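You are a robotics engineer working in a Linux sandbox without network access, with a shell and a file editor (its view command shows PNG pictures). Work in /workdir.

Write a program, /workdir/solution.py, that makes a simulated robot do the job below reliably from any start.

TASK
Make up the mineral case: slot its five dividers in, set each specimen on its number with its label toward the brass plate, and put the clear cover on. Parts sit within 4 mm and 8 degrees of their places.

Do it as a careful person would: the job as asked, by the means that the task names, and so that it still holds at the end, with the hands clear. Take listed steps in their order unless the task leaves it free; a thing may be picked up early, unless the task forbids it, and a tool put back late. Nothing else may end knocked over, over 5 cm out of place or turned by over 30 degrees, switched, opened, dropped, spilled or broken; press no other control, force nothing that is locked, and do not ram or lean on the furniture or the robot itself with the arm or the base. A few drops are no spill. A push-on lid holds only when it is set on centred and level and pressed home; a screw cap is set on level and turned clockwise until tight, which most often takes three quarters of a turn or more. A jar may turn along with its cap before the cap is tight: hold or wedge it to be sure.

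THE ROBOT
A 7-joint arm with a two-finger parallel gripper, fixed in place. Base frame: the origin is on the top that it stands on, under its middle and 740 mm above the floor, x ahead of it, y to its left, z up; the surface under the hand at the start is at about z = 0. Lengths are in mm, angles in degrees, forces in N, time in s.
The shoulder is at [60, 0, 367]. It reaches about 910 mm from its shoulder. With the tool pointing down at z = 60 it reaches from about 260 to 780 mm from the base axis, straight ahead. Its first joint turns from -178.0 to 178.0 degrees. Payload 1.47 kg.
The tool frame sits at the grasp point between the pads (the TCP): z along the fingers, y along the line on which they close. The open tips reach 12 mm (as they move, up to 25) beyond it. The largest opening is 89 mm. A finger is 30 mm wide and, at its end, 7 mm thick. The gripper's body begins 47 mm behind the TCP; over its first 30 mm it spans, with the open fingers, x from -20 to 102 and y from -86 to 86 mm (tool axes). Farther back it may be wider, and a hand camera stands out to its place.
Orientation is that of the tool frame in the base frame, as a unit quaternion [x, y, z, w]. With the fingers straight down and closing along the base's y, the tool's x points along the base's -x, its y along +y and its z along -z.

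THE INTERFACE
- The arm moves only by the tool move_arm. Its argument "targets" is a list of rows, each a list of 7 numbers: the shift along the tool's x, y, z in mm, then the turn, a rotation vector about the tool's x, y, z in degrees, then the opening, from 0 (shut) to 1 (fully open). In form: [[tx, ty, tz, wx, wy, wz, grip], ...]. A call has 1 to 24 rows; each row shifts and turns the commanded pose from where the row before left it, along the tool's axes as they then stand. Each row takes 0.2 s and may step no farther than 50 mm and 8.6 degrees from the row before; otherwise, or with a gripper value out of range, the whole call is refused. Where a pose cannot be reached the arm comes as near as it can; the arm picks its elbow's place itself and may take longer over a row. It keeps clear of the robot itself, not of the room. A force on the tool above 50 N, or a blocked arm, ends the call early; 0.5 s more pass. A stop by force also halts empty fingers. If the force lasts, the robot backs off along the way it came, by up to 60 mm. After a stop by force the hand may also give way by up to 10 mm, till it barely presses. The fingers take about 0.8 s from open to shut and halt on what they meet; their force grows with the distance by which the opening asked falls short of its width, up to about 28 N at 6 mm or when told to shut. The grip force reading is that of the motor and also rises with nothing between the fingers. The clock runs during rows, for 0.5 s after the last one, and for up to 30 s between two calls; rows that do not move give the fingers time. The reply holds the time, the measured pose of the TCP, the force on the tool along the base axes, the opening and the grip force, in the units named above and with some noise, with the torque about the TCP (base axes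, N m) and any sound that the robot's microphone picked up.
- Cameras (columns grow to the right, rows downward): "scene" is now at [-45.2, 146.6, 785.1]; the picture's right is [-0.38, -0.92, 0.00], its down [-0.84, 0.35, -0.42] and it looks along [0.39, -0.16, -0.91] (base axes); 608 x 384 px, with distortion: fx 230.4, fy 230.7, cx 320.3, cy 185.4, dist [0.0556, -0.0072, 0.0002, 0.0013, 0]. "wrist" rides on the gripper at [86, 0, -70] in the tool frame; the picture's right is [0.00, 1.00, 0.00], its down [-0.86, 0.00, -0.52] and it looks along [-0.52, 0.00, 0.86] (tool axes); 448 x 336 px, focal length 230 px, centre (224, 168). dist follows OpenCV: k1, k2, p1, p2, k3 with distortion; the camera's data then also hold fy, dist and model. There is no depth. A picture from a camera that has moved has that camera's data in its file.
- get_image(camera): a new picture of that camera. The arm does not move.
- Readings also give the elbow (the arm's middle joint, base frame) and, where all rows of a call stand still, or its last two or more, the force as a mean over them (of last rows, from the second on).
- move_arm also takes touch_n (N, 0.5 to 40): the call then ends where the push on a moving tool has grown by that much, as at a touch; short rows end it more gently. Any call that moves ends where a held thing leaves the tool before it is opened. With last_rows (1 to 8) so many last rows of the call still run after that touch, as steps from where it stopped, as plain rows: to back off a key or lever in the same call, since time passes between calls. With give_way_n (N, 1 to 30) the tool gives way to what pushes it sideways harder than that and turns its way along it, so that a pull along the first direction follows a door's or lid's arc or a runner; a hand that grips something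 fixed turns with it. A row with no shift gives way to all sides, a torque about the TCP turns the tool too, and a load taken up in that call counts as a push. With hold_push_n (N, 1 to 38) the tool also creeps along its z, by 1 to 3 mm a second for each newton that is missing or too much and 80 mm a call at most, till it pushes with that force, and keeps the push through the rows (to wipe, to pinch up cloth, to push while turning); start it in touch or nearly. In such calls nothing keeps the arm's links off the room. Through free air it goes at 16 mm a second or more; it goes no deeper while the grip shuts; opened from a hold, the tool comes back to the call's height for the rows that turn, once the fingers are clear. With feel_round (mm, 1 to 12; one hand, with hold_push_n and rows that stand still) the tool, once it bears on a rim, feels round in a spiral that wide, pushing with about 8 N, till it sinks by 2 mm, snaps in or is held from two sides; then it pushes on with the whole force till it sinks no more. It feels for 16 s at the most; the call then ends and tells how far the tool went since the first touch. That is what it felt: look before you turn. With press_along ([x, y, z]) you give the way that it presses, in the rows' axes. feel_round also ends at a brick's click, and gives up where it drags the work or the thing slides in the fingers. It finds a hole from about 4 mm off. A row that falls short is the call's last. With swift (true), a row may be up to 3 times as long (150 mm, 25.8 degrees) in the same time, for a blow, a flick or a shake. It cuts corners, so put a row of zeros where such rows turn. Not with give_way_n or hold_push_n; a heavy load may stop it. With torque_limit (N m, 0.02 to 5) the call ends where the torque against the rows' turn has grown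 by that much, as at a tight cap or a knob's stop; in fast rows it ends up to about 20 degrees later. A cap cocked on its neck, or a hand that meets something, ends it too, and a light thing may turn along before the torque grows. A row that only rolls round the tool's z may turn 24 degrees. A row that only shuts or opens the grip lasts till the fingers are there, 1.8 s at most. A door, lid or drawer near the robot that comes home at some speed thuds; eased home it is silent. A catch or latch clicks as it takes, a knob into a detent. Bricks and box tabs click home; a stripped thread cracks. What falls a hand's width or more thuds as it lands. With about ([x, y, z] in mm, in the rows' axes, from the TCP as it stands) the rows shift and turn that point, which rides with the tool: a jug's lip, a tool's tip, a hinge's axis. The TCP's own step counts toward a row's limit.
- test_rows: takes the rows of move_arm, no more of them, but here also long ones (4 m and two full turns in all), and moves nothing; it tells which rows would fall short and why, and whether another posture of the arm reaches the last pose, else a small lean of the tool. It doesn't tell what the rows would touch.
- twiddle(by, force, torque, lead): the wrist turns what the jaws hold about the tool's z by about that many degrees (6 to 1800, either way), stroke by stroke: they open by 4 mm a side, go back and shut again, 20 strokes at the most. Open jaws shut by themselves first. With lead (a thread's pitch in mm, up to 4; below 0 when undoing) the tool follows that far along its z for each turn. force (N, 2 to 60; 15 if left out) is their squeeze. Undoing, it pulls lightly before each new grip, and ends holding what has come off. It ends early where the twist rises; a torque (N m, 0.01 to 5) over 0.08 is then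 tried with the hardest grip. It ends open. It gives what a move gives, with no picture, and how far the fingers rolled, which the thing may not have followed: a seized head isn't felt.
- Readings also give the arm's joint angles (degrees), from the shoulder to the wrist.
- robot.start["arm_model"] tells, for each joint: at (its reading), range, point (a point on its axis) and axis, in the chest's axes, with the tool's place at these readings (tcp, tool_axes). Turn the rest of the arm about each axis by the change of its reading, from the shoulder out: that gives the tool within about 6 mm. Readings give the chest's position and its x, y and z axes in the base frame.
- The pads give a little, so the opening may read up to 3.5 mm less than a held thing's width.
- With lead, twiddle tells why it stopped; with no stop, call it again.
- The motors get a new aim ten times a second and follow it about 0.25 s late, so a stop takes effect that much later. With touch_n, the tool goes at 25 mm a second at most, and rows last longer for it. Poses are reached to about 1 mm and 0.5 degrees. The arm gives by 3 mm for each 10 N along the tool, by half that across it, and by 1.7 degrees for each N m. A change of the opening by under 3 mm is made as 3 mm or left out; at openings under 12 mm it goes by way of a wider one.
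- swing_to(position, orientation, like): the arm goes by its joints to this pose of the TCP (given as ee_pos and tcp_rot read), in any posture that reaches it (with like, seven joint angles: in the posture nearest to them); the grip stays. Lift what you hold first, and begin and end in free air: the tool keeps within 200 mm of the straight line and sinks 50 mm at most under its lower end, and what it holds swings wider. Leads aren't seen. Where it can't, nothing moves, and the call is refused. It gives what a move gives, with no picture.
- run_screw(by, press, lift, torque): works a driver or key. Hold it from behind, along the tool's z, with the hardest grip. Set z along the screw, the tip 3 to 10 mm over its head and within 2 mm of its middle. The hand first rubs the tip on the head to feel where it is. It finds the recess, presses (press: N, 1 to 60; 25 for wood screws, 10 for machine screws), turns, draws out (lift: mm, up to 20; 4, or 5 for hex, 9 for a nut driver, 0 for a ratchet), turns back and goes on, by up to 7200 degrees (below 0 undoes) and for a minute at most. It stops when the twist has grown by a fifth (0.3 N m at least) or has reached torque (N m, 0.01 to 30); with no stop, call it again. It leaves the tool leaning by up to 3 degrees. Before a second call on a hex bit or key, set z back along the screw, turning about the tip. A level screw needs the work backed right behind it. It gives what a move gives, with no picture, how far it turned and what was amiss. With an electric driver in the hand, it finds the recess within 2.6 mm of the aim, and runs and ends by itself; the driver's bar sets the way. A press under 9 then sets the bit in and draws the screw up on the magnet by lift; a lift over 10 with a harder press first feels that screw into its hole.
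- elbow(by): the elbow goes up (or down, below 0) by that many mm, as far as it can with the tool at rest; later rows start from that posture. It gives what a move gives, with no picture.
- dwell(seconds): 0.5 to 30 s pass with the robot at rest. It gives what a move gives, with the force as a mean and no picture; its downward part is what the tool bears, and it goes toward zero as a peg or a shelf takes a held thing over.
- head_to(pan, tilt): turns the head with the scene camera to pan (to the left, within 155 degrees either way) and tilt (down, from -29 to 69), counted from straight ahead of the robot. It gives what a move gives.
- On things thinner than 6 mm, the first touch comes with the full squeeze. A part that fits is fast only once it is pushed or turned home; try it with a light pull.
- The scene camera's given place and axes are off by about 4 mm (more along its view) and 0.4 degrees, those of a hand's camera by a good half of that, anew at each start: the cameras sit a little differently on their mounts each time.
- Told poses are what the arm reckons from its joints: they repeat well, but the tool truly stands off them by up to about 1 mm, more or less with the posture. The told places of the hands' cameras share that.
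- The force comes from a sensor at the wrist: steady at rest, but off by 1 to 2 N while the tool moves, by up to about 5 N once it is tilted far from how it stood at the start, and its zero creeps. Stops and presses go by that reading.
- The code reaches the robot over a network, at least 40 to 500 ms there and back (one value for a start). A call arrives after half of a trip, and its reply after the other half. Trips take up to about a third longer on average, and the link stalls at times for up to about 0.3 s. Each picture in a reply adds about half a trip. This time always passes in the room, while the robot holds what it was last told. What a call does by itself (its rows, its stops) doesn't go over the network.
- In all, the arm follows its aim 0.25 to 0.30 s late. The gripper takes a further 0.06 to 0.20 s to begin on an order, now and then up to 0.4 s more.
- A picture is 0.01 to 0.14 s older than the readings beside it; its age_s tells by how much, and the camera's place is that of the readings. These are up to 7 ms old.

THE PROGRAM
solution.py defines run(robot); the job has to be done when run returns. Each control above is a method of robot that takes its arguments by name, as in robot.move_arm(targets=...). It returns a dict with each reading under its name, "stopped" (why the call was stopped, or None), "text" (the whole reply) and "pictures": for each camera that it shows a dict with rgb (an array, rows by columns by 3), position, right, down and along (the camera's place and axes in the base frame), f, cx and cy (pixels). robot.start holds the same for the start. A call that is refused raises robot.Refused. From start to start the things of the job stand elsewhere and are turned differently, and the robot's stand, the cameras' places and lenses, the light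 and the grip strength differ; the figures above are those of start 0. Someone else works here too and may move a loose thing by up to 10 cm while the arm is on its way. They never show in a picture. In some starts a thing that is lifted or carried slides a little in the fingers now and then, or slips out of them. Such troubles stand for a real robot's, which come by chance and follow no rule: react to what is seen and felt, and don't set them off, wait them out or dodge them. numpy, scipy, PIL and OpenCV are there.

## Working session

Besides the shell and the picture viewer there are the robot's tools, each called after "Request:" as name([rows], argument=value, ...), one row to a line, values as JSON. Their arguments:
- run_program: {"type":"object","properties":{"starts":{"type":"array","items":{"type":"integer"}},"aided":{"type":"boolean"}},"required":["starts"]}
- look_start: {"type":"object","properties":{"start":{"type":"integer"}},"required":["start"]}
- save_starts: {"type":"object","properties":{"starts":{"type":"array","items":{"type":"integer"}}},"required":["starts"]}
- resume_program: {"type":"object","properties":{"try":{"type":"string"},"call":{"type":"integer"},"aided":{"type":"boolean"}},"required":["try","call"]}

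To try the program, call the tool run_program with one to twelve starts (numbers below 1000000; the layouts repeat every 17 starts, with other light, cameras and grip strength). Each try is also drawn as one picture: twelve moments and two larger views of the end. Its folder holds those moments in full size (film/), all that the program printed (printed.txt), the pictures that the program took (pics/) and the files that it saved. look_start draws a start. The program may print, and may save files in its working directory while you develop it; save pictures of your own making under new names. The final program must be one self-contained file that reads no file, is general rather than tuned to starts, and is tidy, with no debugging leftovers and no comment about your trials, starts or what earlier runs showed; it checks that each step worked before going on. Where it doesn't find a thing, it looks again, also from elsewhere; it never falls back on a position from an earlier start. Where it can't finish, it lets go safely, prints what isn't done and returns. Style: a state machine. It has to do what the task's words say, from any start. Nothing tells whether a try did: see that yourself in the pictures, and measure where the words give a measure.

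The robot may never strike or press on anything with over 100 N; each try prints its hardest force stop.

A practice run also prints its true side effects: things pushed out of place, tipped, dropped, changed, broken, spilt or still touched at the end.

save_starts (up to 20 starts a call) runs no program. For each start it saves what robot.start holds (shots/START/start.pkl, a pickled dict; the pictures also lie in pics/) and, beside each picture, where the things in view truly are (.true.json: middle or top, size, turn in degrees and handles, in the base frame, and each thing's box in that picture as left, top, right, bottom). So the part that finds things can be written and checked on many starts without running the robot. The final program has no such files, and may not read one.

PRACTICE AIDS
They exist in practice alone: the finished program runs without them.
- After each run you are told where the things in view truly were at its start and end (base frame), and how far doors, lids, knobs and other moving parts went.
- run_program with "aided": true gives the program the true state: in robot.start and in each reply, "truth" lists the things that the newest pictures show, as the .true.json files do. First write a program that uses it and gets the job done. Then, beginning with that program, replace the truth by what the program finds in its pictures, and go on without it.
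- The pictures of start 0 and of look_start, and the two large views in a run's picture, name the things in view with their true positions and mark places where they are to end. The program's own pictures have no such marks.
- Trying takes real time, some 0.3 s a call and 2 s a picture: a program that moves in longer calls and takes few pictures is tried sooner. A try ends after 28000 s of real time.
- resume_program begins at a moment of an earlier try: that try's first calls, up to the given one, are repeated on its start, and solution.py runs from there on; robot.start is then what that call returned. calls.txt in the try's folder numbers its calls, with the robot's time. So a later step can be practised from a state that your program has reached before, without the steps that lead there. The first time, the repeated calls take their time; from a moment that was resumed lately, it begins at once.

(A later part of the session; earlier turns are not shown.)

```bash
cd /workdir && cat src/m_arm.py src/n_scene.py
```

```text
# ---------------------------------------------------------------- moving the arm


class Setback(Exception):
    """A step did not work out; the state machine looks again and retries."""


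class Arm:
    """The robot's arm with its latest readings."""

    def __init__(self, robot):
        self.robot = robot
        self.mount = np.eye(4)
        self.grip = 1.0
        self.read(robot.start)

    def read(self, reply, expected=None):
        """Takes in a reply. aim is the pose that the arm is thought to be holding, about which it sticks and slips."""
        self.T = pose(Rotation.from_quat(reply['tcp_rot']).as_matrix(), reply['ee_pos'])
        self.q = np.array(reply['joint angles'], float)
        self.gap = float(reply['finger_gap'])
        self.force = np.array(reply['wrist_force'], float)
        self.stopped = reply['stopped']
        self.aim = self.T if expected is None or self.stopped else between(self.T, expected, 0.5)

    def picture(self):
        return Picture(self.robot.get_image(camera='wrist')['pictures']['wrist'], self.mount, self.gap)

    def swing(self, q, halvings=2):
        """Goes straight in the joints to a posture, in shorter legs if need be; False if the robot refuses."""
        T = tool_pose(q)
        try:
            self.read(self.robot.swing_to(position=T[:3, 3].tolist(), like=q.tolist(),
                                          orientation=Rotation.from_matrix(T[:3, :3]).as_quat().tolist()))
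        except self.robot.Refused:
            log('refused', self.q, q, halvings)
            return halvings > 0 and self.swing((self.q + q) / 2, halvings - 1) and self.swing(q, halvings - 1)
        if self.stopped:
            raise Setback(self.stopped)
        return True

    def travel(self, room, goal, load=None):
        """Goes to a posture by a free way; False if there is none."""
        for variant in range(2):
            way = room.route(self.q, goal, self.gap, load, variant)
            if way is None:
                log('no route', self.q, goal)
                return False
            if all(self.swing(q) for q in way):
                return True
        return False

    def rows(self, T, step, turn):
        """Rows that lead straight to T."""
        move = inv(self.aim) @ T
        spin = turn_of(move)
        count = int(np.ceil(max(np.linalg.norm(move[:3, 3]) / step, np.linalg.norm(spin) / turn, 1e-3)))
        back = Rotation.from_rotvec(-np.outer(np.arange(count) / count, spin), degrees=True)
        return [[*shift, *(spin / count).tolist(), self.grip] for shift in back.apply(move[:3, 3] / count).tolist()]

    def go(self, T, step, turn, **options):
        rows, start = self.rows(T, step, turn), self.aim
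        for first in range(0, len(rows), 24):
            reply = self.robot.move_arm(targets=rows[first:first + 24], **options)
            self.read(reply, between(start, T, min(1, (first + 24) / len(rows))))
            if self.stopped:
                break

    def feel(self, T, force, step=4.0):
        """Goes straight towards T until the push grows by force; returns whether it met something."""
        self.go(T, step, 2.0, touch_n=force)
        return bool(self.stopped)

    def line(self, T, step=20.0):
        """Goes straight to T."""
        self.go(T, step, 5.0)
        if self.stopped:
            raise Setback(self.stopped)

    def open_to(self, gap):
        self.grip = float(np.clip(gap / FULL_OPENING, 0, 1))
        self.read(self.robot.move_arm(targets=[[0, 0, 0, 0, 0, 0, self.grip]]), self.aim)


# ---------------------------------------------------------------- knowing where things are

WANTED = {'long': 1, 'specimen': 10, 'cover': 1, 'short': 4}
LEAST_SCORE = {'long': 0.55, 'specimen': 0.35, 'cover': 0.55, 'short': 0.47}
LEAST_QUALITY = {'long': 0.42, 'specimen': 0.4, 'cover': 0.38, 'short': 0.42, 'case': 0.35}
TURN_DOUBT = {'long': 0.4, 'specimen': 2.0, 'cover': 0.4, 'short': 0.8, 'case': 0.4}    # degrees to a millimetre


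class Scene:
    """What is known of the room, the case and the parts, and the ways of looking for them."""

    def __init__(self, arm):
        self.arm = arm
        start = arm.robot.start['pictures']
        self.first_pictures = [Picture(start['scene']), Picture(start['wrist'], gap=arm.gap)]
        self.room = Room(find_bench(self.first_pictures)[1])
        self.expect_anything(True)
        self.scale, self.shapes = 1.0, make_shapes(1.0)
        self.case, self.case_pictures, self.digits = None, [], []
        self.parts, self.lost = [], []
        self.overviews, self.proposals, self.rejected, self.tried = [], [], [], []
        self.load = None

    def expect_anything(self, unknown):
        """While parts are unaccounted for, the hand keeps above the height of the tallest."""
        self.room.things.pop('unknown', None)
        if unknown:
            self.room.things['unknown'] = [Box(self.room.bench, (-700, -500, -50), (700, 500, KNOB_TOP - 8))]

    def place(self, part, T):
        part.T = T
        self.room.things[part] = part.boxes()

    def forget(self, part):
        self.room.things.pop(part, None)
        if part in self.parts:
            self.parts.remove(part)
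            self.lost.append(part)

    def missing(self):
        return [kind for kind, count in WANTED.items() if sum(part.kind == kind for part in self.parts) < count]

    def seat(self, part):
        return self.case @ seat_in_case(part.kind, part.number, self.scale)

    def place_case(self, T):
        for part in self.parts:
            if part.seated:
                self.place(part, T @ inv(self.case) @ part.T)
        self.case = T
        self.room.things['case'] = [Box(T, *self.scale * np.array(bulk)) for bulk in [slab(PLINTH, 0, FLOOR)] + wall_slabs()]

    def hiders(self, *subjects):
        boxes = [PLATE, COLUMN, self.room.leaflet]
        for name, more in self.room.things.items():
            if name not in (*subjects, 'unknown') and getattr(name, 'kind', None) != 'cover':
                boxes += more
        return boxes

    def fit(self, part, pictures, doubt, guess=None):
        """Fits a part that stands level, within about doubt millimetres of where it is thought to be."""
        spread = (doubt, doubt, 0.25, 0, 0, doubt * TURN_DOUBT[part.kind])
        guess = part.T if guess is None else guess
        near = [box for box in self.hiders(part) if box.distance(guess[:3, 3]) < 200]
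        fit = Fit(self.shapes[part.kind], guess, pictures, spread, hiders=near)
        fit.T = upright(*fit.T[:2, 3], guess[2, 3], yaw_of(fit.T))
        fit.good = fit.quality > LEAST_QUALITY[part.kind] and fit.count >= 14
        return fit

    def follow_case(self, picture, held=None, at=None):
        """Corrects the case's pose by a picture; returns False if the picture shows that it is not there.

        held is a part in the hand, and at its pose.
        """
        dividers = [part for part in self.parts if part.seated and part.kind in HALF_LENGTH]
        veiled = any(part.kind == 'cover' and (part.seated or part is held) for part in self.parts)
        shape = case_shape(self.scale, self.digits, dividers, veiled)
        hiders = self.hiders('case', *dividers) + (held.boxes(at) if held and not veiled else [])
        near, far = (Fit(shape, self.case, [picture], (doubt, doubt, 0.15, 0, 0, 0.3 * doubt), hiders=hiders)
                     for doubt in (0.6, 4.0))
        log('  case', near.quality, near.count, near.move, 'far', far.quality, far.move, 'err', err_case(near.T))
        fit = far if far.quality > near.quality + 0.05 else near
        if fit.count < 25:
            return True
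        if fit.quality > 0.4:
            self.place_case(upright(*fit.T[:2, 3], self.case[2, 3], yaw_of(fit.T)))
        return fit.quality > 0.4

    def find_case(self):
        """Looks for the case around where it was; returns whether it is found."""
        for distance in (300, 400, 480):
            picture = self.look(apply(self.case, (0, 0, FLOOR)), distance)
            rough = picture and self.spot_case([picture])
            if rough is not None:
                self.place_case(rough)
                picture = self.look(apply(self.case, (0, 0, FLOOR)), 220)
                if picture is not None and self.follow_case(picture):
                    return True
        return False

    def in_seat(self, part, picture):
        """Whether a picture shows a part in its seat; None if it doesn't show enough of the seat."""
        shape = self.shapes['label' if part.kind == 'specimen' else part.kind]
        fit = Fit(shape, self.seat(part), [picture], (1.0, 1.0, 0.3, 0, 0, TURN_DOUBT[part.kind]), hiders=self.hiders(part))
        named = clear_best(likeness(picture, fit.T, self.scale)) if part.kind == 'specimen' else None
        log('  seat', part, fit.quality, fit.count, fit.move, named, 'err', err(part, self.seat(part), True))
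        if fit.count < 10:
            return None
        return fit.quality > 0.3 and np.abs(fit.move[:2]).max() < 3.3 and named in (None, part.number)

    def look(self, target, distance, leans=(25, 10, 40, -10), yaws=range(0, 360, 20)):
        """A picture of a point from about this distance; None if the hand can't get there."""
        for farther, tries in ((1, leans), (1.25, (25, 5, 45, -15, -35, 65))):
            views = viewpoints(self.room, np.asarray(target), distance * farther, self.arm.gap, tries, yaws, self.arm.q)
            for _, q in views[:2] + views[2:14:3]:
                if self.arm.travel(self.room, q, self.load):
                    return self.arm.picture()
        return None

    def overview(self, target, distance):
        picture = self.look(target, distance)
        if picture is not None:
            self.overviews.append(picture)
        return picture

    def measure_room(self):
        room = self.room
        self.overview(apply(room.bench, (0, -20, 0)), 470)
        room.bench = find_bench(self.first_pictures + self.overviews)[1]
        fit_room(room, self.overviews)
        room.slack = 25.0
        for side in (-330, 330):
            self.overview(apply(room.bench, (side, -10, 0)), 470)
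        if fit_room(room, self.overviews) < 0.2:
            raise Setback('the mat is not where it seemed to be')
        room.slack = 0.0
        self.expect_anything(True)

    def spot_case(self, pictures):
        """The case's rough pose in any of these pictures, or None."""
        fits = []
        for picture in pictures:
            for _, T in candidates('case', self.room, picture)[:2]:
                for other_way in (0, 180):
                    for shift in (-6, 6):
                        guess = T @ upright(0, shift, 0, other_way)
                        if self.case is None or abs(wrap(yaw_of(guess) - yaw_of(self.case))) < 90:
                            fit = Fit(self.shapes['case'], guess, [picture], (4, 4, 0, 0, 0, 1.5), hiders=(PLATE, COLUMN))
                            digits = len(digit_spots(picture, fit.T)) if fit.quality > 0.3 else 0
                            fits.append((fit.quality * min(1, fit.count / 60) + digits / 40, fit.T))
        score, T = max(fits, key=lambda fit: fit[0], default=(0, None))
        return T if score > LEAST_QUALITY['case'] else None

    def measure_case(self, rough):
        """Looks at the empty case from all sides, which also tells how the camera sits on the hand."""
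        middle, heading = apply(rough, (0, 0, FLOOR)), yaw_of(rough)
        for turn, distance, leans in ((90, 200, (0, 12, -15)), (0, 240, (28, 15, 40)), (270, 200, (28, 12, 40)),
                                      (180, 240, (0, 15, -15))):
            picture = self.look(middle, distance, leans, heading + turn + np.array([0, -20, 20, -40, 40]))
            if picture is not None:
                self.case_pictures.append(picture)
        self.case = rough
        self.calibrate()

    def calibrate(self, table=None):
        found = calibrate(self.case_pictures + self.overviews[:3], self.case, table)
        if found is None or found[3] > 0.2:
            self.case = None
            raise Setback('the numbers in the case are not clear')
        self.arm.mount, case, self.scale, _ = found
        for picture in self.case_pictures + self.overviews + [p for part in self.parts for p in part.pictures]:
            picture.mount = self.arm.mount
        self.room.bench[2, 3] = case[2, 3]
        self.shapes, self.digits = make_shapes(self.scale), digit_outlines(self.case_pictures, case, self.scale)
        self.place_case(case)
        for part in self.parts:
            part.T[2, 3] = case[2, 3]
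            self.place(part, self.fit(part, part.pictures, 1.0).T)

    def is_taken(self, part):
        """Whether a part would stand inside the case or another part."""
        length, width = np.maximum(2 * np.array(part.slabs()[0][1][:2]) - 7, 1)
        points = plane_grid(raised(part.T, 3), length, width, 4)
        boxes = [boxes[0] for name, boxes in self.room.things.items() if name not in (part, 'unknown')]
        inside = np.array([box.distance(points) < 1.5 for box in boxes]).any(0)
        return inside.mean() > (0.3 if part.kind in HALF_LENGTH else 0.02) or not self.room.on_bench(part.T[:3, 3], 5)

    def propose(self, picture):
        """Notes the places where a picture seems to show parts of the kinds that are missing."""
        for kind in self.missing():
            for score, T in candidates(kind, self.room, picture)[:25]:
                part = Part(kind, T)
                if score < LEAST_SCORE[kind] or (kind != 'cover' and self.is_taken(part)):
                    continue
                guesses = [T @ upright(0, 0, 0, yaw) for yaw in range(0, 180, 4)] if kind == 'cover' else [T]
                if kind == 'specimen':
                    guesses.append(T @ upright(0, 2 * LABEL_Y, 0, 180))
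                fit = max((self.fit(part, [picture], 4 if kind == 'cover' else 2.5, guess) for guess in guesses),
                          key=lambda fit: fit.quality * min(1, fit.count / 45))
                if fit.quality > LEAST_QUALITY[kind] - 0.06:
                    part.T = fit.T
                    self.proposals.append((score + fit.quality, part))

    def next_proposal(self):
        """The most likely of the noted places that is still of interest, or None."""
        missing = self.missing()
        self.proposals = [(merit, part) for merit, part in self.proposals
                          if part.kind in missing and not self.is_taken(part)
                          and not any(kind == part.kind and apart(T, part.T) < 5 for kind, T in self.rejected)]
        if not self.proposals:
            return None
        kind = min((part.kind for _, part in self.proposals), key=missing.index)
        best = max(merit for merit, part in self.proposals if part.kind == kind)
        likely = [(merit, part) for merit, part in self.proposals if part.kind == kind and merit > min(best, 1.35) - 0.2]
        _, nearest = min(likely, key=lambda proposal: apart(proposal[1].T, self.arm.T))
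        _, chosen = max((proposal for proposal in likely if apart(proposal[1].T, nearest.T) < 45), key=lambda p: p[0])
        self.proposals = [(merit, part) for merit, part in self.proposals if part is not chosen]
        return chosen

    def close_view(self, part, attempt):
        heading, sideways = yaw_of(part.T), np.array([0, 15, -15, 30, -30, 180, 195, 165, 210, 150])
        if part.kind == 'specimen':
            leans = ((25, 12, 38), (12, 0, 38), (38, 0, -15))[attempt % 3]
            label = apply(part.T, (0, -6, BASE_HEIGHT))
            yaws = range(0, 360, 20) if attempt == 0 else heading + 90 + np.arange(-80, 81, 20)
            return self.look(label, 185, leans, yaws)
        distance = {'short': 190, 'long': 215, 'cover': 235}[part.kind]
        leans = ((25, 12, 38), (8, 38, -8))[attempt % 2]
        top = apply(part.T, (0, 0, part.slabs()[0][1][2]))
        picture = self.look(top, distance, leans, heading + 90 + sideways + 40 * (attempt % 2))
        return picture or self.look(top, distance + 50, leans)

    def inspect(self, part):
        """Looks closely at a part, to be sure of it and of its pose; returns whether it is there."""
        part.pictures, doubts, scores = [], 0, 0
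        for attempt in range(4):
            picture = self.close_view(part, attempt)
            fit = picture and self.fit(part, [picture], 3.0)
            if not (fit and fit.good) or (part.kind in HALF_LENGTH and not ends_sharply([picture], part.kind, fit.T, self.scale)):
                doubts += 1
                if doubts > 1 + len(part.pictures) or (fit and fit.count > 20 and fit.quality < 0.25):
                    return False
                continue
            part.pictures.append(picture)
            part.T = fit.T if len(part.pictures) == 1 else self.fit(part, part.pictures, 1.0, fit.T).T
            if part.kind == 'specimen':
                seen = likeness(picture, fit.T, self.scale)
                part.number, scores = clear_best(seen), scores + seen
                if part.number is not None:
                    return True
            elif part.kind != 'cover' or len(part.pictures) > 1:
                return True
        unclaimed = set(range(len(MINERALS))) - {other.number for other in self.parts if other.kind == 'specimen'}
        if part.kind == 'specimen' and len(part.pictures) > 2 and len(unclaimed) == 1:
            part.number = unclaimed.pop()
            return scores[part.number] >= scores.max() - 0.2
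        return False

    def admit(self, part):
        """Takes an inspected part into the list, in place of an older record of the same one."""
        for other in self.parts[:]:
            if other.kind == part.kind != 'short' and other.number == part.number:
                self.forget(other)
        for other in self.lost[:]:
            if other.kind == part.kind and (part.kind == 'short' or other.number == part.number):
                part.failures, part.shunned = other.failures, other.shunned
                self.lost.remove(other)
        self.parts.append(part)
        self.place(part, part.T)
        if part.kind in HALF_LENGTH:
            self.room.stands += part.boxes()

    def least_seen(self, distance):
        """The middle of the largest stretch of bench that no overview has shown well; None if none is left."""
        grid = plane_grid(raised(self.room.bench, BASE_HEIGHT), 1200, 860, 20)
        unseen = self.room.on_bench(grid, 22) & (np.linalg.norm(grid - SHOULDER, axis=-1) < 1000)
        unseen &= PLATE.distance(grid + 70 * UP) > 0
        for picture in self.overviews:
            ray = picture.eye - grid
            near = (np.linalg.norm(ray, axis=-1) < 1.25 * distance) & (unit(ray)[..., 2] > 0.72)
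            unseen &= ~ndimage.binary_erosion(picture.covers(grid, self.room) & near, np.ones((3, 3)), border_value=1)
        for target in self.tried:
            unseen &= np.linalg.norm(grid - target, axis=-1) > 70
        if unseen.sum() < 3:
            return None
        density = ndimage.gaussian_filter(unseen.astype(float), distance / 90, mode='constant') * unseen
        self.tried.append(grid[np.unravel_index(np.argmax(density), density.shape)])
        return self.tried[-1]

    def find_parts(self, hint=None, rounds=3):
        """Looks over the bench, again and from nearer, until every part is found; returns whether all are."""
        if hint is not None:
            self.overviews, self.proposals, self.rejected = [], [], []
            self.overview(hint, 330)
        fresh, self.tried = self.overviews[:], []
        for distance in (470, 330, 250)[:max(1, rounds)]:
            while True:
                for picture in fresh:
                    self.propose(picture)
                while (part := self.next_proposal()) is not None:
                    guess = part.T
                    if self.inspect(part):
                        self.admit(part)
                    else:
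                        self.rejected.append((part.kind, guess))
                        log('rejected', part.kind, guess[:3, 3])
                if not self.missing():
                    return True
                target = self.least_seen(distance)
                if target is None or (rounds == 0 and len(self.tried) > 2):
                    break
                log('overview', distance, target, self.missing())
                fresh = list(filter(None, [self.overview(target, distance)]))
            fresh, self.tried, self.rejected = [], [], []
        return False
```

```bash
cd /workdir && cat src/g_plan.py src/e_parts.py
```

```text
# ---------------------------------------------------------------- choosing views and grips

FINGER_HALF = 15.0
CARRY_HEIGHT = 58.0     # of a carried part's underside above the table
STAND_OFF = 55.0        # how far the hand waits behind a grip, with the part in view


def viewpoints(room, target, distance, gap, leans, yaws, near):
    """Postures from which the hand camera sees a point from this distance, easiest first: (cost, angles)."""
    sight = CAMERA_IN_TOOL[:3, :3] @ unit(np.array([0, -0.1, 1]))
    around = target + 28 * np.array([(1, 0, 0), (-1, 0, 0), (0, 1, 0), (0, -1, 0)])
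    found = []
    for rank, lean in enumerate(leans):
        for yaw in yaws:
            R = tool_down(yaw, lean)
            eye = target - distance * R @ sight
            T = pose(R, eye - R @ CAMERA_IN_TOOL[:3, 3])
            if room.clearance_at(T, gap, 12) > 6 and not room.hidden(eye, around).any():
                best = room.posture([T], near)
                if best is not None:
                    found.append((best[0] + 0.6 * rank, best[1]))
    return sorted(found, key=lambda view: view[0])


class Grip:
    """A way to hold a part: the tool's pose in the part's frame, the width pinched, and a cost.

    The fingers' lowest corner is at the height given, and their ends pass through the upright line at place;
    they should do so below firm. early is how far above its seat the part is let go, to spare the dividers.
    """

    def __init__(self, place, yaw, lean, lowest, width, cost, firm=np.inf, early=0.0):
        R = tool_down(yaw, lean)
        from_corner = FINGER_HALF if width < 5 else max(6.0, FINGER_HALF - abs(lean) / 4)
        crossing = np.array([*place, lowest + from_corner * abs(R[2, 0])])
        tip = crossing + np.sign(lean) * (FINGER_HALF - from_corner) * R[:, 0]
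        self.T = pose(R, tip - tip_reach(width) * R[:, 2])
        self.width, self.lean, self.early = width, lean, early
        self.cost = cost + ((lean - 3) / 17) ** 2 + 2 * max(0, crossing[2] - firm)
        self.name = (place, yaw, lean, lowest)

    @property
    def opening(self):
        """The opening with which the fingers come down around the part."""
        return self.width + (11 if self.width < 5 else 14)

    @property
    def release(self):
        return max(self.width + 6, 12.5)


def grips(part, rough=False):
    """The ways to hold a part, best first; rough adds some that will do to fetch a specimen from a tight spot."""
    leans = (0, 10, -10, 20, -20, 30, -30, 40, -40, 50, -50, 60, -60)
    if part.kind == 'specimen':
        _, firm, pinches = CRYSTALS[part.number]
        low, high = BASE_HEIGHT + 3, DIVIDER_HEIGHT + 1.7
        ways = [((0, CRYSTAL_Y), yaw + turn, lean, lowest, width, cost + extra, firm, early)
                for yaw, width, cost in pinches for turn in (0, 180) for lean in leans
                for lowest, early, extra in ((low, 0, 0), (high, 0, 0.5), (high - 3, 3, 1.2), (low, high - low, 2.2))]
        if rough:
            ways += [((0, CRYSTAL_Y), yaw + 0.5, lean, BASE_HEIGHT + 3, 28, 5) for yaw in range(0, 360, 15)
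                     for lean in leans + (70,)]
    elif part.kind == 'cover':
        ways = [((0, 0), yaw, lean, COVER_TOP + 3, 2 * KNOB_RADIUS, 0.3 * (yaw % 90 > 0))
                for yaw in range(0, 360, 30) for lean in leans[:9]]
    else:
        places = (0, 12, -12, 24, -24) if part.kind == 'short' else (0, PITCH, -PITCH, 2 * PITCH, -2 * PITCH)
        ways = [((x, 0), yaw, lean, lowest, 2 * DIVIDER_HALF, 3 * (x / places[3]) ** 2 + extra)
                for x in places for yaw in (0, 180) for lean in leans[:9]
                for lowest, extra in ((8, abs(lean) / 12), (3.5, 1.0)) if lowest < 5 or abs(lean) < 25]
    return sorted((Grip(*way) for way in ways), key=lambda grip: grip.cost)


def backed(T, distance):
    return T @ pose(p=(0, 0, -distance))


def all_clear(room, poses, gap, margin, ignore=(), load=None):
    """Whether the hand can go straight through these poses."""
    way = [between(A, B, share) for A, B in zip(poses, poses[1:]) for share in (0, 0.15, 0.4, 0.7)] + poses[-1:]
    way = np.array(way)
    return room.hand_clearance(way[:, :3, :3], way[:, :3, 3], gap, margin, ignore, load).min() > 0


class Reach:
    """The hand's way to a grip or a seat and out again: its poses and the arm's posture at the first."""

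    def __init__(self, poses, cost, q):
        self.poses, self.cost, self.q = poses, cost, q


def reach_to_take(room, part, at, grip, near):
    """How to come to a part that stands at a pose, and lift it; None if that can't be done."""
    T = at @ grip.T
    before = backed(T, STAND_OFF)
    if not all_clear(room, [before, T], grip.opening, 1.5, (part,)):
        return None
    load = apply(inv(grip.T), part.underside())
    rise = room.table + CARRY_HEIGHT - at[2, 3]
    slanted = [[raised(T, up), backed(raised(T, up), back)] for up in (14, 5) for back in (45, 90)]
    for lift in [[raised(T, rise)]] + slanted:
        if all_clear(room, [T] + lift, grip.width, 1.5, (part,)) and all_clear(room, lift, grip.width, 4, (part,), load):
            best = room.posture([before, T] + lift, near)
            if best is not None:
                return Reach([before, T] + lift, best[0] + len(lift) - 1, best[1])
    return None


def reach_to_set(room, part, at, hold, grip, near):
    """How to lower a part, held with the tool at hold in its frame, to a pose; None if that can't be done."""
    at = raised(at, grip.early)
    T = at @ hold
    for height in (CARRY_HEIGHT, CARRY_HEIGHT - 14):
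        above = raised(T, room.table + height + 6 * (part.kind == 'cover') - at[2, 3])
        if (all_clear(room, [above, T], grip.release, 0.3, (part,))
                and all_clear(room, [above], grip.width, 6, (part,), apply(inv(hold), part.underside()))):
            best = room.posture([above, T], near)
            if best is not None:
                return Reach([above, T], *best)
    return None


def can_carry(room, part, grip, take, put):
    """Whether the part can be kept upright on the way, which is in doubt where the forearm has to roll far."""
    lifted = follow(take.q, take.poses[-1])[0][0]
    load = apply(inv(grip.T), part.underside())
    return abs(lifted[4] - put.q[4]) < 90 or room.route(lifted, put.q, grip.width, load, trials=40) is not None


def turned_seats(part, seat):
    """The poses in which a part fits its seat: all but the specimens go in either way round."""
    return [seat] if part.kind == 'specimen' else [seat, seat @ upright(0, 0, 0, 180)]


class Plan:
    def __init__(self, cost, grip, take, goal, final):
        self.cost, self.grip, self.take, self.goal, self.final = cost, grip, take, goal, final


def direct_plan(room, part, at, seat, near):
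    """The easiest single grip that brings a part from a pose to its seat, or None."""
    best = None
    for grip in grips(part):
        if best is not None and grip.cost + 1 > best.cost:
            break
        if at is part.T and grip.name in part.shunned:
            continue
        take = reach_to_take(room, part, at, grip, near)
        for goal in turned_seats(part, seat) if take else ():
            put = reach_to_set(room, part, goal, grip.T, grip, take.q)
            if put is None or (best is not None and grip.cost + take.cost + put.cost >= best.cost):
                continue
            if can_carry(room, part, grip, take, put):
                best = Plan(grip.cost + take.cost + put.cost, grip, take, goal, True)
    return best


def free_spots(room, part, near):
    """Places on the bench with room to set a part down and take it again, nearest to a pose first."""
    grid = plane_grid(room.bench, 1100, 700, 30).reshape(-1, 3)
    size = np.linalg.norm(part.slabs()[0][1][:2])
    radius = np.linalg.norm(grid[:, :2] - SHOULDER[:2], axis=1)
    spare = np.full(len(grid), np.inf)
    for box in [boxes[0] for name, boxes in room.things.items() if name is not part] + room.stands:
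        spare = np.minimum(spare, box.distance(grid))
    good = room.on_bench(grid, 100) & (radius > 300) & (radius < 600) & (spare > min(size, 70) + 28)
    cost = np.linalg.norm(grid - near[:3, 3], axis=1) + 2 * np.abs(radius - 430) - 3 * np.minimum(spare, size + 60)
    spots = []
    for spot in grid[good][np.argsort(cost[good])]:
        if all(np.linalg.norm(spot - other) > 70 for other in spots):
            spots.append(spot)
    return spots


def resting_poses(room, part, hold, grip, near_pose, near):
    """Free poses on the bench at which a held part can be set down."""
    for spot in free_spots(room, part, near_pose)[:5]:
        found = []
        for yaw in range(0, 360, 30):
            at = upright(*spot, yaw)
            if room.things_distance(apply(at, part.underside()) + 14 * UP, (part,)).min() > 13:
                put = reach_to_set(room, part, at, hold, grip, near)
                if put is not None:
                    found.append((put.cost, yaw, at))
        yield from (at for *_, at in sorted(found, key=lambda rest: rest[:2])[:3])


def make_plan(room, part, seat, near):
    """A plan that brings a part to its seat, or else to a spot from which a second grip does; or None."""
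    direct = direct_plan(room, part, part.T, seat, near)
    if direct is not None and direct.cost < 14:
        return direct
    takes = []
    for grip in grips(part, rough=True):
        if takes and grip.cost > min(take[0] for take in takes):
            break
        take = None if grip.name in part.shunned else reach_to_take(room, part, part.T, grip, near)
        if take is not None:
            takes.append((grip.cost + take.cost, grip, take))
    if takes:
        cost, grip, take = min(takes, key=lambda option: option[0])
        for at, _ in zip(resting_poses(room, part, grip.T, grip, part.T, take.q), range(4)):
            second = direct_plan(room, part, at, seat, near)
            if second is not None and (direct is None or second.cost + 5 < direct.cost):
                return Plan(cost + second.cost, grip, take, at, False)
    return direct


# ---------------------------------------------------------------- the parts (each frame lies under the part's middle)

PITCH, FLOOR, WALL_TOP = 48.0, 6.0, 19.0
WELL, WALLS, PLINTH = (-118.3, -46.4, 118.3, 46.4), (-127.8, -55.8, 127.8, 55.8), (-136.2, -76.2, 136.2, 64.2)
WALL_CHAMFER, BRASS_PLATE = 2.8, (-50.0, -73.8, 50.0, -61.6)
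DIGITS = np.array([(-96.08, 22.56), (-48.27, 23.16), (0.73, 23.81), (48.84, 23.38), (95.40, 23.98),
                   (-96.72, -24.09), (-47.92, -20.81), (-0.40, -23.91), (47.85, -23.55), (96.55, -24.51)])
DIVIDER_HEIGHT, DIVIDER_HALF = 18.0, 1.5
HALF_LENGTH = {'short': 49.7, 'long': 121.7}
BASE_HALF, BASE_HEIGHT, BASE_CHAMFER, CRYSTAL_Y = 21.0, 12.0, 1.0, 5.0
LABEL, LABEL_Y = (-20.0, -20.0, 20.0, -10.0), -15.0
COVER, COVER_TOP, KNOB_RADIUS, KNOB_TOP = (-131.5, -59.5, 131.5, 59.5), 43.5, 10.7, 66.0

# Each mineral's name, the colour of its crystal against the label's paper (log of red/green, green/blue and
# brightness) and the ink on its label in three bands from left to right.
MINERALS = (
    ('talc', (-0.03, 0.03, -0.1), '13686410000374137522574585443246545530'
     '00385111111485115866852583101385000100' '14695111124697432699522584111267434530'),
    ('gypsum', (0.06, 0.12, -0.1), '13321002333202321321123332233322333320'
     '02552036325425843764555565662567988961' '02442013433234344555545543442345633641'),
    ('calcite', (0.33, 0.5, -0.3), '02331002333231133443223332331231243320'
     '02473048312268874951277123771671495320' '13442014544226632542235553454564464320'),
    ('fluorite', (0.19, -0.55, -0.5), '01221121123332333223332312222122123210'
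     '36861386468326747985379967656365266420' '02431244445324435545554555434444333320'),
    ('apatite', (-0.79, 0.0, -0.6), '03441023113332112422422411321331244331'
     '15564016887478565788724833831761496420' '15531012673266564477446755644664465431'),
    ('feldspar', (0.26, 0.03, -0.2), '01221121123333333343233333222322332221'
     '27762386479657845877977879877998797851' '02321244455555645777667767765564455531'),
    ('quartz', (0.04, 0.03, -0.5), '01200001478312332121122221221121122220'
     '04731037636879458588885887951473267420' '24783126757667237438952786874685446851'),
    ('topaz', (0.11, 0.74, -0.35), '14555200026412565553463113532365675431'
     '26666200038526831277796575786851256310' '15665201468755765664586575368521356851'),
    ('corundum', (0.77, -0.16, -0.8), '01100111111111111111111122211121111110'
     '37841543474467777755788887458846899983' '13310233222323333323444344443422343231'),
    ('diamond', (-0.08, 0.03, -1.0), '02211210122212221122222212211212222210'
     '03646562264577668758988884377868874650' '12312331144433335434434434433422343310'),
)

# Each crystal's height, the height up to which its sides stand upright, and the ways to pinch it:
# the turn of the closing line from the specimen's y, the width there, and how much less steady that grip is.
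CRYSTALS = (
    (37, 20, ((0, 23.5, 0.5), (90, 26, 0.5))),
    (37, 26, ((0, 14.5, 0),)),
    (34, 26, ((0, 20.5, 0),)),
    (34, 26, ((0, 22, 0), (90, 22, 0))),
    (37, 26, ((90, 21, 0), (30, 21, 0.3), (150, 21, 0.3))),
    (37, 26, ((0, 19, 0), (90, 24, 0))),
    (39, 23, ((90, 18, 0), (30, 18, 0.3), (150, 18, 0.3))),
    (38, 23, ((0, 17.5, 0), (90, 22, 2))),
    (36, 23, ((90, 21.5, 0), (30, 21.5, 0.3), (150, 21.5, 0.3))),
    (34, 19, ((0, 23, 0.5), (90, 28, 0.5))),
)


def slab(outline, bottom, top):
    return (*outline[:2], bottom), (*outline[2:], top)


def wall_slabs(inset=0.0):
    (x0, y0, x1, y1), (left, front, right, back) = WALLS, WELL
    walls = np.array([(x0, y0, x1, front), (x0, back, x1, y1), (x0, y0, left, y1), (right, y0, x1, y1)])
    return [slab(wall, FLOOR, WALL_TOP - 2 * inset) for wall in walls + inset * np.array([1, 1, -1, -1])]


def make_shapes(scale):
    """The edge models of all kinds of part."""
    square = oblong(-BASE_HALF, -BASE_HALF, BASE_HALF, BASE_HALF)
    label = patch_edges(oblong(*LABEL), BASE_HEIGHT, BRIGHTER)
    specimen = prism_edges(square, 0, BASE_HEIGHT - BASE_CHAMFER, DARKER, BRIGHTER) + label
    shapes = {'specimen': Shape(specimen, [slab((-10, -4, 10, 14), BASE_HEIGHT, 34)], 6, scale)}
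    shapes['label'] = Shape(label, shapes['specimen'].solids, 5, scale)
    t, top = DIVIDER_HALF + 0.08, DIVIDER_HEIGHT - 0.2
    for kind, half in HALF_LENGTH.items():
        edges = prism_edges(oblong(-half, -t, half, t), 0, top, EITHER, BRIGHTER)
        if kind == 'short':
            edges += patch_edges(oblong(-2.6, -t, 2.6, t), top, DARKER)[1::2]
        shapes[kind] = Shape(edges, (), 9, scale)
    knob = [edge for k, edge in enumerate(prism_edges(circle(KNOB_RADIUS), COVER_TOP, KNOB_TOP, EITHER, EITHER)) if k % 3 == 0]
    shapes['cover'] = Shape(patch_edges(oblong(*COVER), COVER_TOP, EITHER) + knob, (), 14, scale, contrast=0.025)
    shapes['case'] = case_shape(scale)
    return shapes


def case_shape(scale, digits=(), dividers=(), veiled=False):
    """The case's edge model, with outlines of digits on its floor and the tops of the dividers that are in."""
    edges = prism_edges(oblong(*PLINTH), 0, FLOOR - 0.5, EITHER, UNSEEN)
    edges += prism_edges(oblong(*WELL)[::-1], FLOOR, WALL_TOP - WALL_CHAMFER, DARKER, UNSEEN)
    edges += patch_edges(oblong(*BRASS_PLATE), FLOOR + 0.4, EITHER)
    for outline in digits:
        edges += patch_edges(outline, FLOOR, DARKER)
    solids = wall_slabs(1.2)
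    for part in dividers:
        x, y, _ = apply(seat_in_case(part.kind, part.number, 1.0), corners(*part.slabs()[0])).T
        outline = x.min(), y.min(), x.max(), y.max()
        edges += patch_edges(oblong(*outline), FLOOR + DIVIDER_HEIGHT, BRIGHTER)[part.kind == 'short'::2]
        solids.append(slab(outline, FLOOR, FLOOR + DIVIDER_HEIGHT))
    return Shape(edges, solids, 9, scale, contrast=0.03 if veiled else 0.07)


class Part:
    """A loose part: where it stands, where it belongs (its seat's number) and how far it has got."""

    def __init__(self, kind, T):
        self.kind, self.T = kind, T
        self.number = 0 if kind in ('long', 'cover') else None
        self.pictures = []      # close views of it where it stands now
        self.seated = False
        self.failures = 0
        self.shunned = []

    def __str__(self):
        if self.kind == 'specimen':
            return 'a specimen' if self.number is None else f'specimen {self.number + 1} ({MINERALS[self.number][0]})'
        return 'the cover' if self.kind == 'cover' else f'a {self.kind} divider'

    def slabs(self):
        """The part's bulk as boxes (low, high) in its own frame; the first is the one that it stands on."""
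        if self.kind == 'specimen':
            top = 39 if self.number is None else CRYSTALS[self.number][0]
            return [slab((-BASE_HALF, -BASE_HALF, BASE_HALF, BASE_HALF), 0, BASE_HEIGHT),
                    slab((-13.5, CRYSTAL_Y - 11, 13.5, CRYSTAL_Y + 11), BASE_HEIGHT, top)]
        if self.kind == 'cover':
            return [slab(COVER, 0, COVER_TOP), slab((-11, -11, 11, 11), COVER_TOP, KNOB_TOP)]
        half = HALF_LENGTH[self.kind]
        return [slab((-half, -DIVIDER_HALF, half, DIVIDER_HALF), 0, DIVIDER_HEIGHT)]

    def boxes(self, T=None):
        return [Box(self.T if T is None else T, *bulk) for bulk in self.slabs()]

    def underside(self):
        """Points along the rim of the part's underside, in its own frame."""
        low, high = self.slabs()[0]
        sides = sides_of(np.array(oblong(*low[:2], *high[:2])))
        points = np.vstack([np.linspace(a, b, int(np.linalg.norm(b - a) / 22) + 1, endpoint=False) for a, b in sides])
        return np.c_[points, np.zeros(len(points))]


def seat_in_case(kind, number, scale):
    """Where a part belongs, in the case's frame."""
    if kind == 'short':
        return upright((number - 1.5) * PITCH * scale, 0, FLOOR, 90)
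    if kind == 'specimen':
        return upright((number % 5 - 2) * PITCH * scale, (0.5 - number // 5) * PITCH * scale, FLOOR)
    return upright(0, 0, FLOOR)
```

```bash
cd /workdir && cat src/a_geometry.py src/b_room.py
```

```text
from functools import lru_cache

import cv2
import numpy as np
from scipy import ndimage
from scipy.optimize import least_squares, linear_sum_assignment
from scipy.spatial.transform import Rotation

# ---------------------------------------------------------------- geometry


def rot(axis, angle):
    """Rotation matrices about a coordinate axis (0, 1, 2) for angles of any shape."""
    a = np.radians(np.asarray(angle, float))
    i, j = (axis + 1) % 3, (axis + 2) % 3
    m = np.zeros(a.shape + (3, 3))
    m[..., axis, axis] = 1
    m[..., i, i] = m[..., j, j] = np.cos(a)
    m[..., j, i] = np.sin(a)
    m[..., i, j] = -np.sin(a)
    return m


def pose(R=np.eye(3), p=(0, 0, 0)):
    T = np.eye(4)
    T[:3, :3], T[:3, 3] = R, p
    return T


def upright(x, y, z, yaw=0.0):
    return pose(rot(2, yaw), (x, y, z))


def inv(T):
    return np.linalg.inv(T)


def apply(T, points):
    return np.asarray(points, float) @ T[:3, :3].T + T[:3, 3]


def shifted(T, offset):
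    """The pose moved along the base axes."""
    return pose(T[:3, :3], T[:3, 3] + offset)


def raised(T, height):
    return shifted(T, (0, 0, height))


def from_vector(v):
    """The pose for a shift and a rotation vector."""
    return pose(cv2.Rodrigues(np.radians(np.asarray(v[3:6], float)))[0], v[:3])


def turn_of(T):
    return Rotation.from_matrix(T[:3, :3]).as_rotvec(degrees=True)


def between(A, B, share):
    """The pose at this share of the straight way from A to B."""
    step = inv(A) @ B
    return A @ from_vector(share * np.r_[step[:3, 3], turn_of(step)])


def yaw_of(T):
    return np.degrees(np.arctan2(T[1, 0] - T[0, 1], T[0, 0] + T[1, 1]))


def closing_yaw(tool):
    """The turn of a tool's closing line from the base's y."""
    return np.degrees(np.arctan2(-tool[0, 1], tool[1, 1]))


def tilt_of(T):
    return np.degrees(np.arccos(np.clip(T[2, 2], -1, 1)))


def apart(A, B):
    """Level distance between two poses."""
    return np.linalg.norm(A[:2, 3] - B[:2, 3])


def wrap(angle, period=360):
    return (np.asarray(angle) + period / 2) % period - period / 2


def unit(v):
    return v / np.linalg.norm(v, axis=-1, keepdims=True)


def tool_down(yaw, lean=0.0):
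    """Fingers down, closing along the turned y; a lean tips them towards the camera's side."""
    return rot(2, yaw) @ np.diag([-1.0, 1, -1]) @ rot(1, lean)


# ---------------------------------------------------------------- the arm

SHOULDER = np.array([60.0, 0, 367])
JOINT_AXES = (2, 1, 2, 1, 2, 1, 2)
LINKS = np.array([[0, 0, 0], [0, 0, 293], [52.5, 0, 0], [-77.5, 0, 342.5], [0, 0, 0], [-76, 0, 97], [0, 0, 149.8]])
LIMITS = np.array([[-175, 175], [-116, 118], [-175, 175], [-3, 181], [-175, 175], [-95, 178], [-175, 175]], float)
FLANGE_TO_TOOL = np.diag([-1.0, -1, 1])
FULL_OPENING = 89.0
CAMERA_IN_TOOL = pose(np.array([[0, -0.8565, -0.5162], [1, 0, 0], [0, -0.5162, 0.8565]]), (86, 0, -70))


def link_frames(q):
    """Axes and origins of the seven joints and of the tool, for rows of joint angles."""
    q = np.atleast_2d(q)
    R, p = np.tile(np.eye(3), (len(q), 1, 1)), np.tile(SHOULDER, (len(q), 1))
    axes, origins = [], []
    for k in range(7):
        R = R @ rot(JOINT_AXES[k], q[:, k])
        axes.append(R)
        origins.append(p)
        p = p + R @ LINKS[k]
    return np.stack(axes + [R @ FLANGE_TO_TOOL], 1), np.stack(origins + [p], 1)


def tool_pose(q):
    R, p = link_frames(q)
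    return pose(R[0, 7], p[0, 7])


def postures(T, step=3.0):
    """All postures that reach a tool pose, sampled over the last joint's angle."""
    q7 = np.arange(-171, 171.1, step)
    R6 = T[:3, :3] @ FLANGE_TO_TOOL @ rot(2, -q7)
    reach = T[:3, 3] - R6 @ (LINKS[5] + LINKS[6]) - SHOULDER
    upper, fore = LINKS[1] + LINKS[2], LINKS[3]
    bend = ((reach ** 2).sum(1) - upper @ upper - fore @ fore) / (2 * np.linalg.norm(upper) * np.linalg.norm(fore))
    q4 = np.degrees(np.arccos(np.clip(bend, -1, 1)) + np.arctan2(upper[0], upper[2]) - np.arctan2(fore[0], fore[2]))
    reach4 = rot(1, -q4) @ upper + fore
    reach6 = np.einsum('nji,nj->ni', R6, reach)
    sin5 = -reach6[:, 1] / reach4[:, 0]
    ok = (np.abs(bend) < 1) & (np.abs(sin5) < 1)
    q7, R6, q4, reach4, reach6, sin5 = (v[ok] for v in (q7, R6, q4, reach4, reach6, sin5))
    found = []
    for q5 in (np.degrees(np.arcsin(sin5)), wrap(180 - np.degrees(np.arcsin(sin5)))):
        q6 = wrap(np.degrees(np.arctan2(reach4[:, 0] * np.cos(np.radians(q5)), reach4[:, 2])
                             - np.arctan2(reach6[:, 0], reach6[:, 2])))
        R3 = R6 @ rot(1, -q6) @ rot(2, -q5) @ rot(1, -q4)
        q1 = np.degrees(np.arctan2(R3[:, 1, 2], R3[:, 0, 2]))
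        q2 = np.degrees(np.arccos(np.clip(R3[:, 2, 2], -1, 1)))
        q3 = np.degrees(np.arctan2(R3[:, 2, 1], -R3[:, 2, 0]))
        found.append(np.stack([q1, q2, q3, q4, q5, q6, q7], 1))
        found.append(np.stack([wrap(q1 + 180), -q2, wrap(q3 + 180), q4, q5, q6, q7], 1))
    q = np.concatenate(found)
    return q[((q > LIMITS[:, 0] + 3) & (q < LIMITS[:, 1] - 3)).all(1)]


def follow(q, T):
    """The postures nearest to the rows of q that reach T, and which of them do."""
    q = np.array(np.atleast_2d(q), float)
    for _ in range(12):
        R, p = link_frames(q)
        turn = Rotation.from_matrix(T[:3, :3] @ R[:, 7].transpose(0, 2, 1)).as_rotvec()
        error = np.hstack([(T[:3, 3] - p[:, 7]) / 300, turn])
        size = np.linalg.norm(error, axis=1, keepdims=True)
        if size.max() < 2e-4:
            break
        axes = np.stack([R[:, k, :, JOINT_AXES[k]] for k in range(7)], 1)
        J = np.concatenate([np.cross(axes, p[:, 7:] - p[:, :7]) / 300, axes], 2)
        error *= np.minimum(1, 0.25 / (size + 1e-9))
        q += np.degrees(J @ np.linalg.solve(J.transpose(0, 2, 1) @ J + 1e-3 * np.eye(6), error[..., None]))[..., 0]
    return q, size[:, 0] < 2e-3


def strain(q):
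    """How awkward postures are: near a joint's end, stretched out, or with the elbow off to a side."""
    room = np.minimum(q - LIMITS[:, 0], LIMITS[:, 1] - q)
    cost = (np.maximum(0, 14 - room) ** 2).sum(1) / 40 + np.maximum(0, 55 - q[:, 3]) ** 2 / 150
    cost += np.maximum(0, q[:, 3] - 162) / 8 + np.maximum(0, -q[:, 5] - 10) / 10
    return cost + (q[:, 2] / 60) ** 2 + (q[:, 4] / 70) ** 2 + np.maximum(0, -q[:, 1] - 25) / 10


def tip_reach(gap):
    """How far the fingertips stand beyond the TCP at an opening."""
    return float(np.interp(gap, (0, 18, 30, 45, 67, 89), (24.2, 25, 24.8, 23.4, 19.2, 12)))


@lru_cache(None)
def hand_spheres(gap):
    """The hand as rows of x, y, z, radius in the tool frame."""
    half, tip = gap / 2, tip_reach(gap)
    finger = [(x, half + y, tip - 2, 2) for x in np.linspace(-13, 13, 7) for y in (2, 5)]
    finger += [(x, half + 3.5, tip - 8.5, 3.5) for x in (-11.5, -4, 4, 11.5)]
    finger += [(x, half + 7, tip - back, 7) for x in (-8, 8) for back in (19, 31, 43)]
    finger += [(0, half + 9, tip - 54, 14), (0, min(half + 40, 72), tip - 68, 12), (0, 26, -74, 30), (0, 20, -110, 36)]
    finger = np.array(finger, float)
    rest = [(0, 0, -155, 40), (-38, 0, -106, 24), (97, 0, -84, 24), (60, 0, -110, 14)]
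    return np.vstack([finger, finger * (1, -1, 1, 1), rest])


# Rows of link, x, y, z, radius; those from ARM_NEAR_HAND on can meet the robot's own column.
ARM_SPHERES = np.array([
    (1, 0, 0, 130, 58), (1, 0, 0, 220, 58), (3, 0, 35, 0, 60), (3, 0, -35, 0, 60), (3, -65, 0, 80, 58),
    (3, -77, 0, 165, 52), (4, 0, 35, -90, 46), (4, 0, -35, -90, 46), (5, 0, 40, 0, 45), (5, 0, -40, 0, 45),
    (5, 0, 0, 0, 45), (5, -76, 0, 0, 46), (5, -76, 0, 50, 44)], float)
ARM_NEAR_HAND = 5
# A point of the wrist (link 4), a point of the shoulder's housing (link 1) and how far apart they must stay.
WRIST_TO_SHOULDER = (((-16, -4, -22), (14, 90, -21), 126), ((-9, -26, 16), (31, -20, -61), 117))


# ---------------------------------------------------------------- keeping clear of things

OWN_MARGIN = 17.0       # what the arm keeps from the robot's own stand
ROOM_MARGIN = 12.0      # ... and from the walls and the leaflet
WALL_SIDE, WALL_BACK, BENCH_FRONT = 600.0, 378.0, -420.0    # from the middle of the mat
LEAFLET_FOOT, LEAFLET_SLOPE, LEAFLET_RATIO = 178.0, 54.5, 0.78


class Box:
    def __init__(self, T, low, high):
        low, high = np.asarray(low, float), np.asarray(high, float)
        self.T, self.half = T @ pose(p=(low + high) / 2), (high - low) / 2
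        extent = np.abs(self.T[:3, :3]) @ self.half
        self.low, self.high = self.T[:3, 3] - extent, self.T[:3, 3] + extent

    def distance(self, points):
        d = np.abs((points - self.T[:3, 3]) @ self.T[:3, :3]) - self.half
        return np.linalg.norm(np.maximum(d, 0), axis=-1) + np.minimum(d.max(-1), 0)

    def hides(self, eye, points):
        """Which points lie behind the box as seen from the eye."""
        back = inv(self.T)
        start = apply(back, eye)
        ray = apply(back, points) - start
        ray = np.where(np.abs(ray) < 1e-6, 1e-6, ray)
        a, b = (-self.half - start) / ray, (self.half - start) / ray
        enter, leave = np.minimum(a, b).max(-1), np.maximum(a, b).min(-1)
        return (enter < leave) & (enter < 1) & (leave > 0)


PLATE = Box(np.eye(4), (-135, -135, 70), (135, 195, 100))
COLUMN = Box(np.eye(4), (10, -55, 100), (110, 55, 420))


def post_distance(points, x, y, top, radius):
    above = np.maximum(points[..., 2] - top, 0)
    return np.sqrt((points[..., 0] - x) ** 2 + (points[..., 1] - y) ** 2 + above ** 2) - radius


def stand_distance(points):
    return np.minimum(PLATE.distance(points), post_distance(points, SHOULDER[0], 0, SHOULDER[2], 50))


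def pole_distance(points):
    return post_distance(points, -100, 160, 850, 32)


class Room:
    """The bench with its walls and leaflet, and the loose things on it as lists of boxes by name.

    slack is extra room left to the walls and the leaflet while their places are known only roughly.
    """

    def __init__(self, bench):
        self.bench, self.slack, self.things = bench, 60.0, {}
        self.stands = []        # where dividers were found, each between its low pegs
        self.set_leaflet(bench @ upright(0, LEAFLET_FOOT, 0), 420)

    @property
    def table(self):
        return self.bench[2, 3]

    def set_leaflet(self, foot, width):
        board = foot @ pose(rot(0, LEAFLET_SLOPE))
        self.leaflet = Box(board, (-width / 2, 0, -200), (width / 2, LEAFLET_RATIO * width, 0))

    def fixed_distance(self, points):
        local = apply(inv(self.bench), points)
        walls = np.minimum(WALL_SIDE - np.abs(local[..., 0]), WALL_BACK - local[..., 1])
        return np.minimum(walls, self.leaflet.distance(points)) - self.slack

    def on_bench(self, points, inset=0.0):
        """Which points lie over the open top of the bench."""
        level = np.concatenate([points[..., :2], np.full(points.shape[:-1] + (1,), self.table + 5)], -1)
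        return ((self.fixed_distance(level) + self.slack > inset) & (np.hypot(points[..., 0], points[..., 1]) > 115)
                & (apply(inv(self.bench), points)[..., 1] > BENCH_FRONT + inset))

    def things_distance(self, points, ignore=()):
        """Distance to the nearest loose thing or the table, exact up to 40 mm."""
        nearest = points[..., 2] - self.table
        low = nearest < 125
        close = points[low]
        if len(close):
            best, first, last = nearest[low], close.min(0) - 40, close.max(0) + 40
            for name, boxes in self.things.items():
                for box in () if name in ignore else boxes:
                    if (box.low < last).all() and (box.high > first).all():
                        best = np.minimum(best, box.distance(close))
            nearest[low] = best
        return nearest

    def hand_clearance(self, R, p, gap, margin, ignore=(), load=None):
        """Room to spare around the hand and its load at tool poses; margin is asked from loose things."""
        spheres = hand_spheres(round(gap * 2) / 2)
        points = np.einsum('nij,mj->nmi', R, spheres[:, :3]) + p[:, None]
        spare = np.minimum(np.minimum(stand_distance(points), pole_distance(points)) - OWN_MARGIN,
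                           self.fixed_distance(points) - ROOM_MARGIN)
        spare = (np.minimum(spare, self.things_distance(points, ignore) - margin) - spheres[:, 3]).min(1)
        if load is not None:
            points = np.einsum('nij,mj->nmi', R, load) + p[:, None]
            loose = self.things_distance(points, ignore)
            hard = np.minimum(stand_distance(points), self.fixed_distance(points))
            spare = np.minimum(spare, np.minimum(loose - margin, hard - min(margin, 3)).min(1))
        return spare

    def clearance_at(self, T, gap, margin, ignore=(), load=None):
        return self.hand_clearance(T[None, :3, :3], T[None, :3, 3], gap, margin, ignore, load)[0]

    def arm_clearance(self, q):
        R, p = link_frames(q)
        link = ARM_SPHERES[:, 0].astype(int)
        points = np.einsum('nmij,mj->nmi', R[:, link], ARM_SPHERES[:, 1:4]) + p[:, link]
        spare = np.minimum(self.fixed_distance(points) - ROOM_MARGIN, points[..., 2] - self.table - 80)
        spare = np.minimum(spare, pole_distance(points) - OWN_MARGIN)
        near = points[:, ARM_NEAR_HAND:]
        spare[:, ARM_NEAR_HAND:] = np.minimum(spare[:, ARM_NEAR_HAND:], stand_distance(near) - OWN_MARGIN)
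        spare = (spare - ARM_SPHERES[:, 4]).min(1)
        for wrist, housing, least in WRIST_TO_SHOULDER:
            spare = np.minimum(spare, np.linalg.norm(p[:, 4] + R[:, 4] @ wrist - p[:, 1] - R[:, 1] @ housing, axis=1) - least)
        return spare

    def hidden(self, eye, points):
        return PLATE.hides(eye, points) | COLUMN.hides(eye, points) | self.leaflet.hides(eye, points)

    def posture(self, poses, near=None):
        """The easiest posture for the first pose from which the others are reached too: (cost, angles) or None."""
        q = postures(poses[0])
        if not len(q):
            return None
        cost = strain(q) + (0 if near is None else np.abs(q - near).sum(1) / 250)
        best = np.argsort(cost)[:90]
        q, cost = q[best], cost[best]
        spare = self.arm_clearance(q)
        q, cost, spare = q[spare > 0], cost[spare > 0], spare[spare > 0]
        if not len(q):
            return None
        now = q
        for T in poses[1:]:
            now, reached = follow(now, T)
            reached &= ((now > LIMITS[:, 0] + 2) & (now < LIMITS[:, 1] - 2)).all(1)
            spare = np.minimum(spare, np.where(reached, self.arm_clearance(now), -1))
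            cost = np.maximum(cost, strain(now))
        cost = np.where(spare > 0, cost + np.maximum(0, 20 - spare) / 8, np.inf)
        best = np.argmin(cost)
        return (cost[best], q[best]) if np.isfinite(cost[best]) else None

    def way_is_clear(self, way, gap, load):
        """Whether the straight legs in the joints between these postures are free and keep a load upright.

        Only near the two ends may the arm be as close to things as it is there.
        """
        legs = [np.linspace(a, b, int(np.abs(b - a).max() / 2.0) + 3) for a, b in zip(way, way[1:])]
        q = np.concatenate(legs)
        R, p = (frames[:, 7] for frames in link_frames(q))
        if load is not None and (R[:, 2] @ R[[0, -1], 2].T).max(1).min() < np.cos(np.radians(12)):
            return False
        for leg in np.split(p, np.cumsum([len(leg) for leg in legs])[:-1]):
            astray = np.linalg.norm(leg - np.linspace(leg[0], leg[-1], len(leg)), axis=1).max()
            if astray > 150 or leg[:, 2].min() < min(leg[0, 2], leg[-1, 2]) - 35:
                return False
        travel = np.r_[0, np.cumsum(np.linalg.norm(np.diff(p, axis=0), axis=1))]

        def enough(spare, wanted):
            leaving = min(spare[0], wanted) - 1.5 + travel / 8
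            arriving = min(spare[-1], wanted) - 1.5 + (travel[-1] - travel) / 8
            return (spare >= np.minimum(np.minimum(leaving, arriving), wanted)).all()

        return enough(self.arm_clearance(q), 10) and enough(self.hand_clearance(R, p, gap, 8, load=load), 6)

    def route(self, start, goal, gap, load=None, variant=0, trials=420):
        """Postures to pass on the way from start to goal, the goal included; None if no way is found."""
        A, B = tool_pose(start), tool_pose(goal)
        if self.clearance_at(B, gap, 0, load=load) < 0:
            return None
        if variant == 0 and self.way_is_clear([start, goal], gap, load):
            return [goal]
        rng = np.random.default_rng(variant)
        patterns = ((0.5,), (0.0,), (1.0,), (0.3, 0.7), (0.0, 1.0), (0.0, 0.5, 1.0), (0.2, 0.4, 0.6, 0.8))
        for trial in range(trials):
            spread, way = 20 + 0.7 * trial, [start]
            for share in patterns[trial % len(patterns)]:
                q = start + share * (goal - start)
                T = tool_pose(q)
                if load is not None:
                    up = T[:3, :3] @ (A[2, :3] + share * (B[2, :3] - A[2, :3]))
                    T[:3, :3] = Rotation.align_vectors([(0, 0, 1)], [up])[0].as_matrix() @ T[:3, :3]
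                place = A[:3, 3] + share * (B[:3, 3] - A[:3, 3])
                to_middle = apply(self.bench, (0, -40, 0))[:2] - place[:2]
                outward = unit(place[:2] - SHOULDER[:2]) * max(0, 340 - np.linalg.norm(place[:2] - SHOULDER[:2]))
                pull = rng.random() * np.clip(outward + 0.5 * rng.random() * to_middle, -2 * spread, 2 * spread)
                T[:3, 3] = place + np.r_[pull + rng.normal(0, spread / 4, 2), rng.random() * spread]
                q, reached = follow(q + rng.normal(0, spread / 12, 7), T)
                if not reached[0] or (q < LIMITS[:, 0] + 3).any() or (q > LIMITS[:, 1] - 3).any():
                    break
                way.append(q[0])
            else:
                if self.way_is_clear(way + [goal], gap, load):
                    return way[1:] + [goal]
        return None
```

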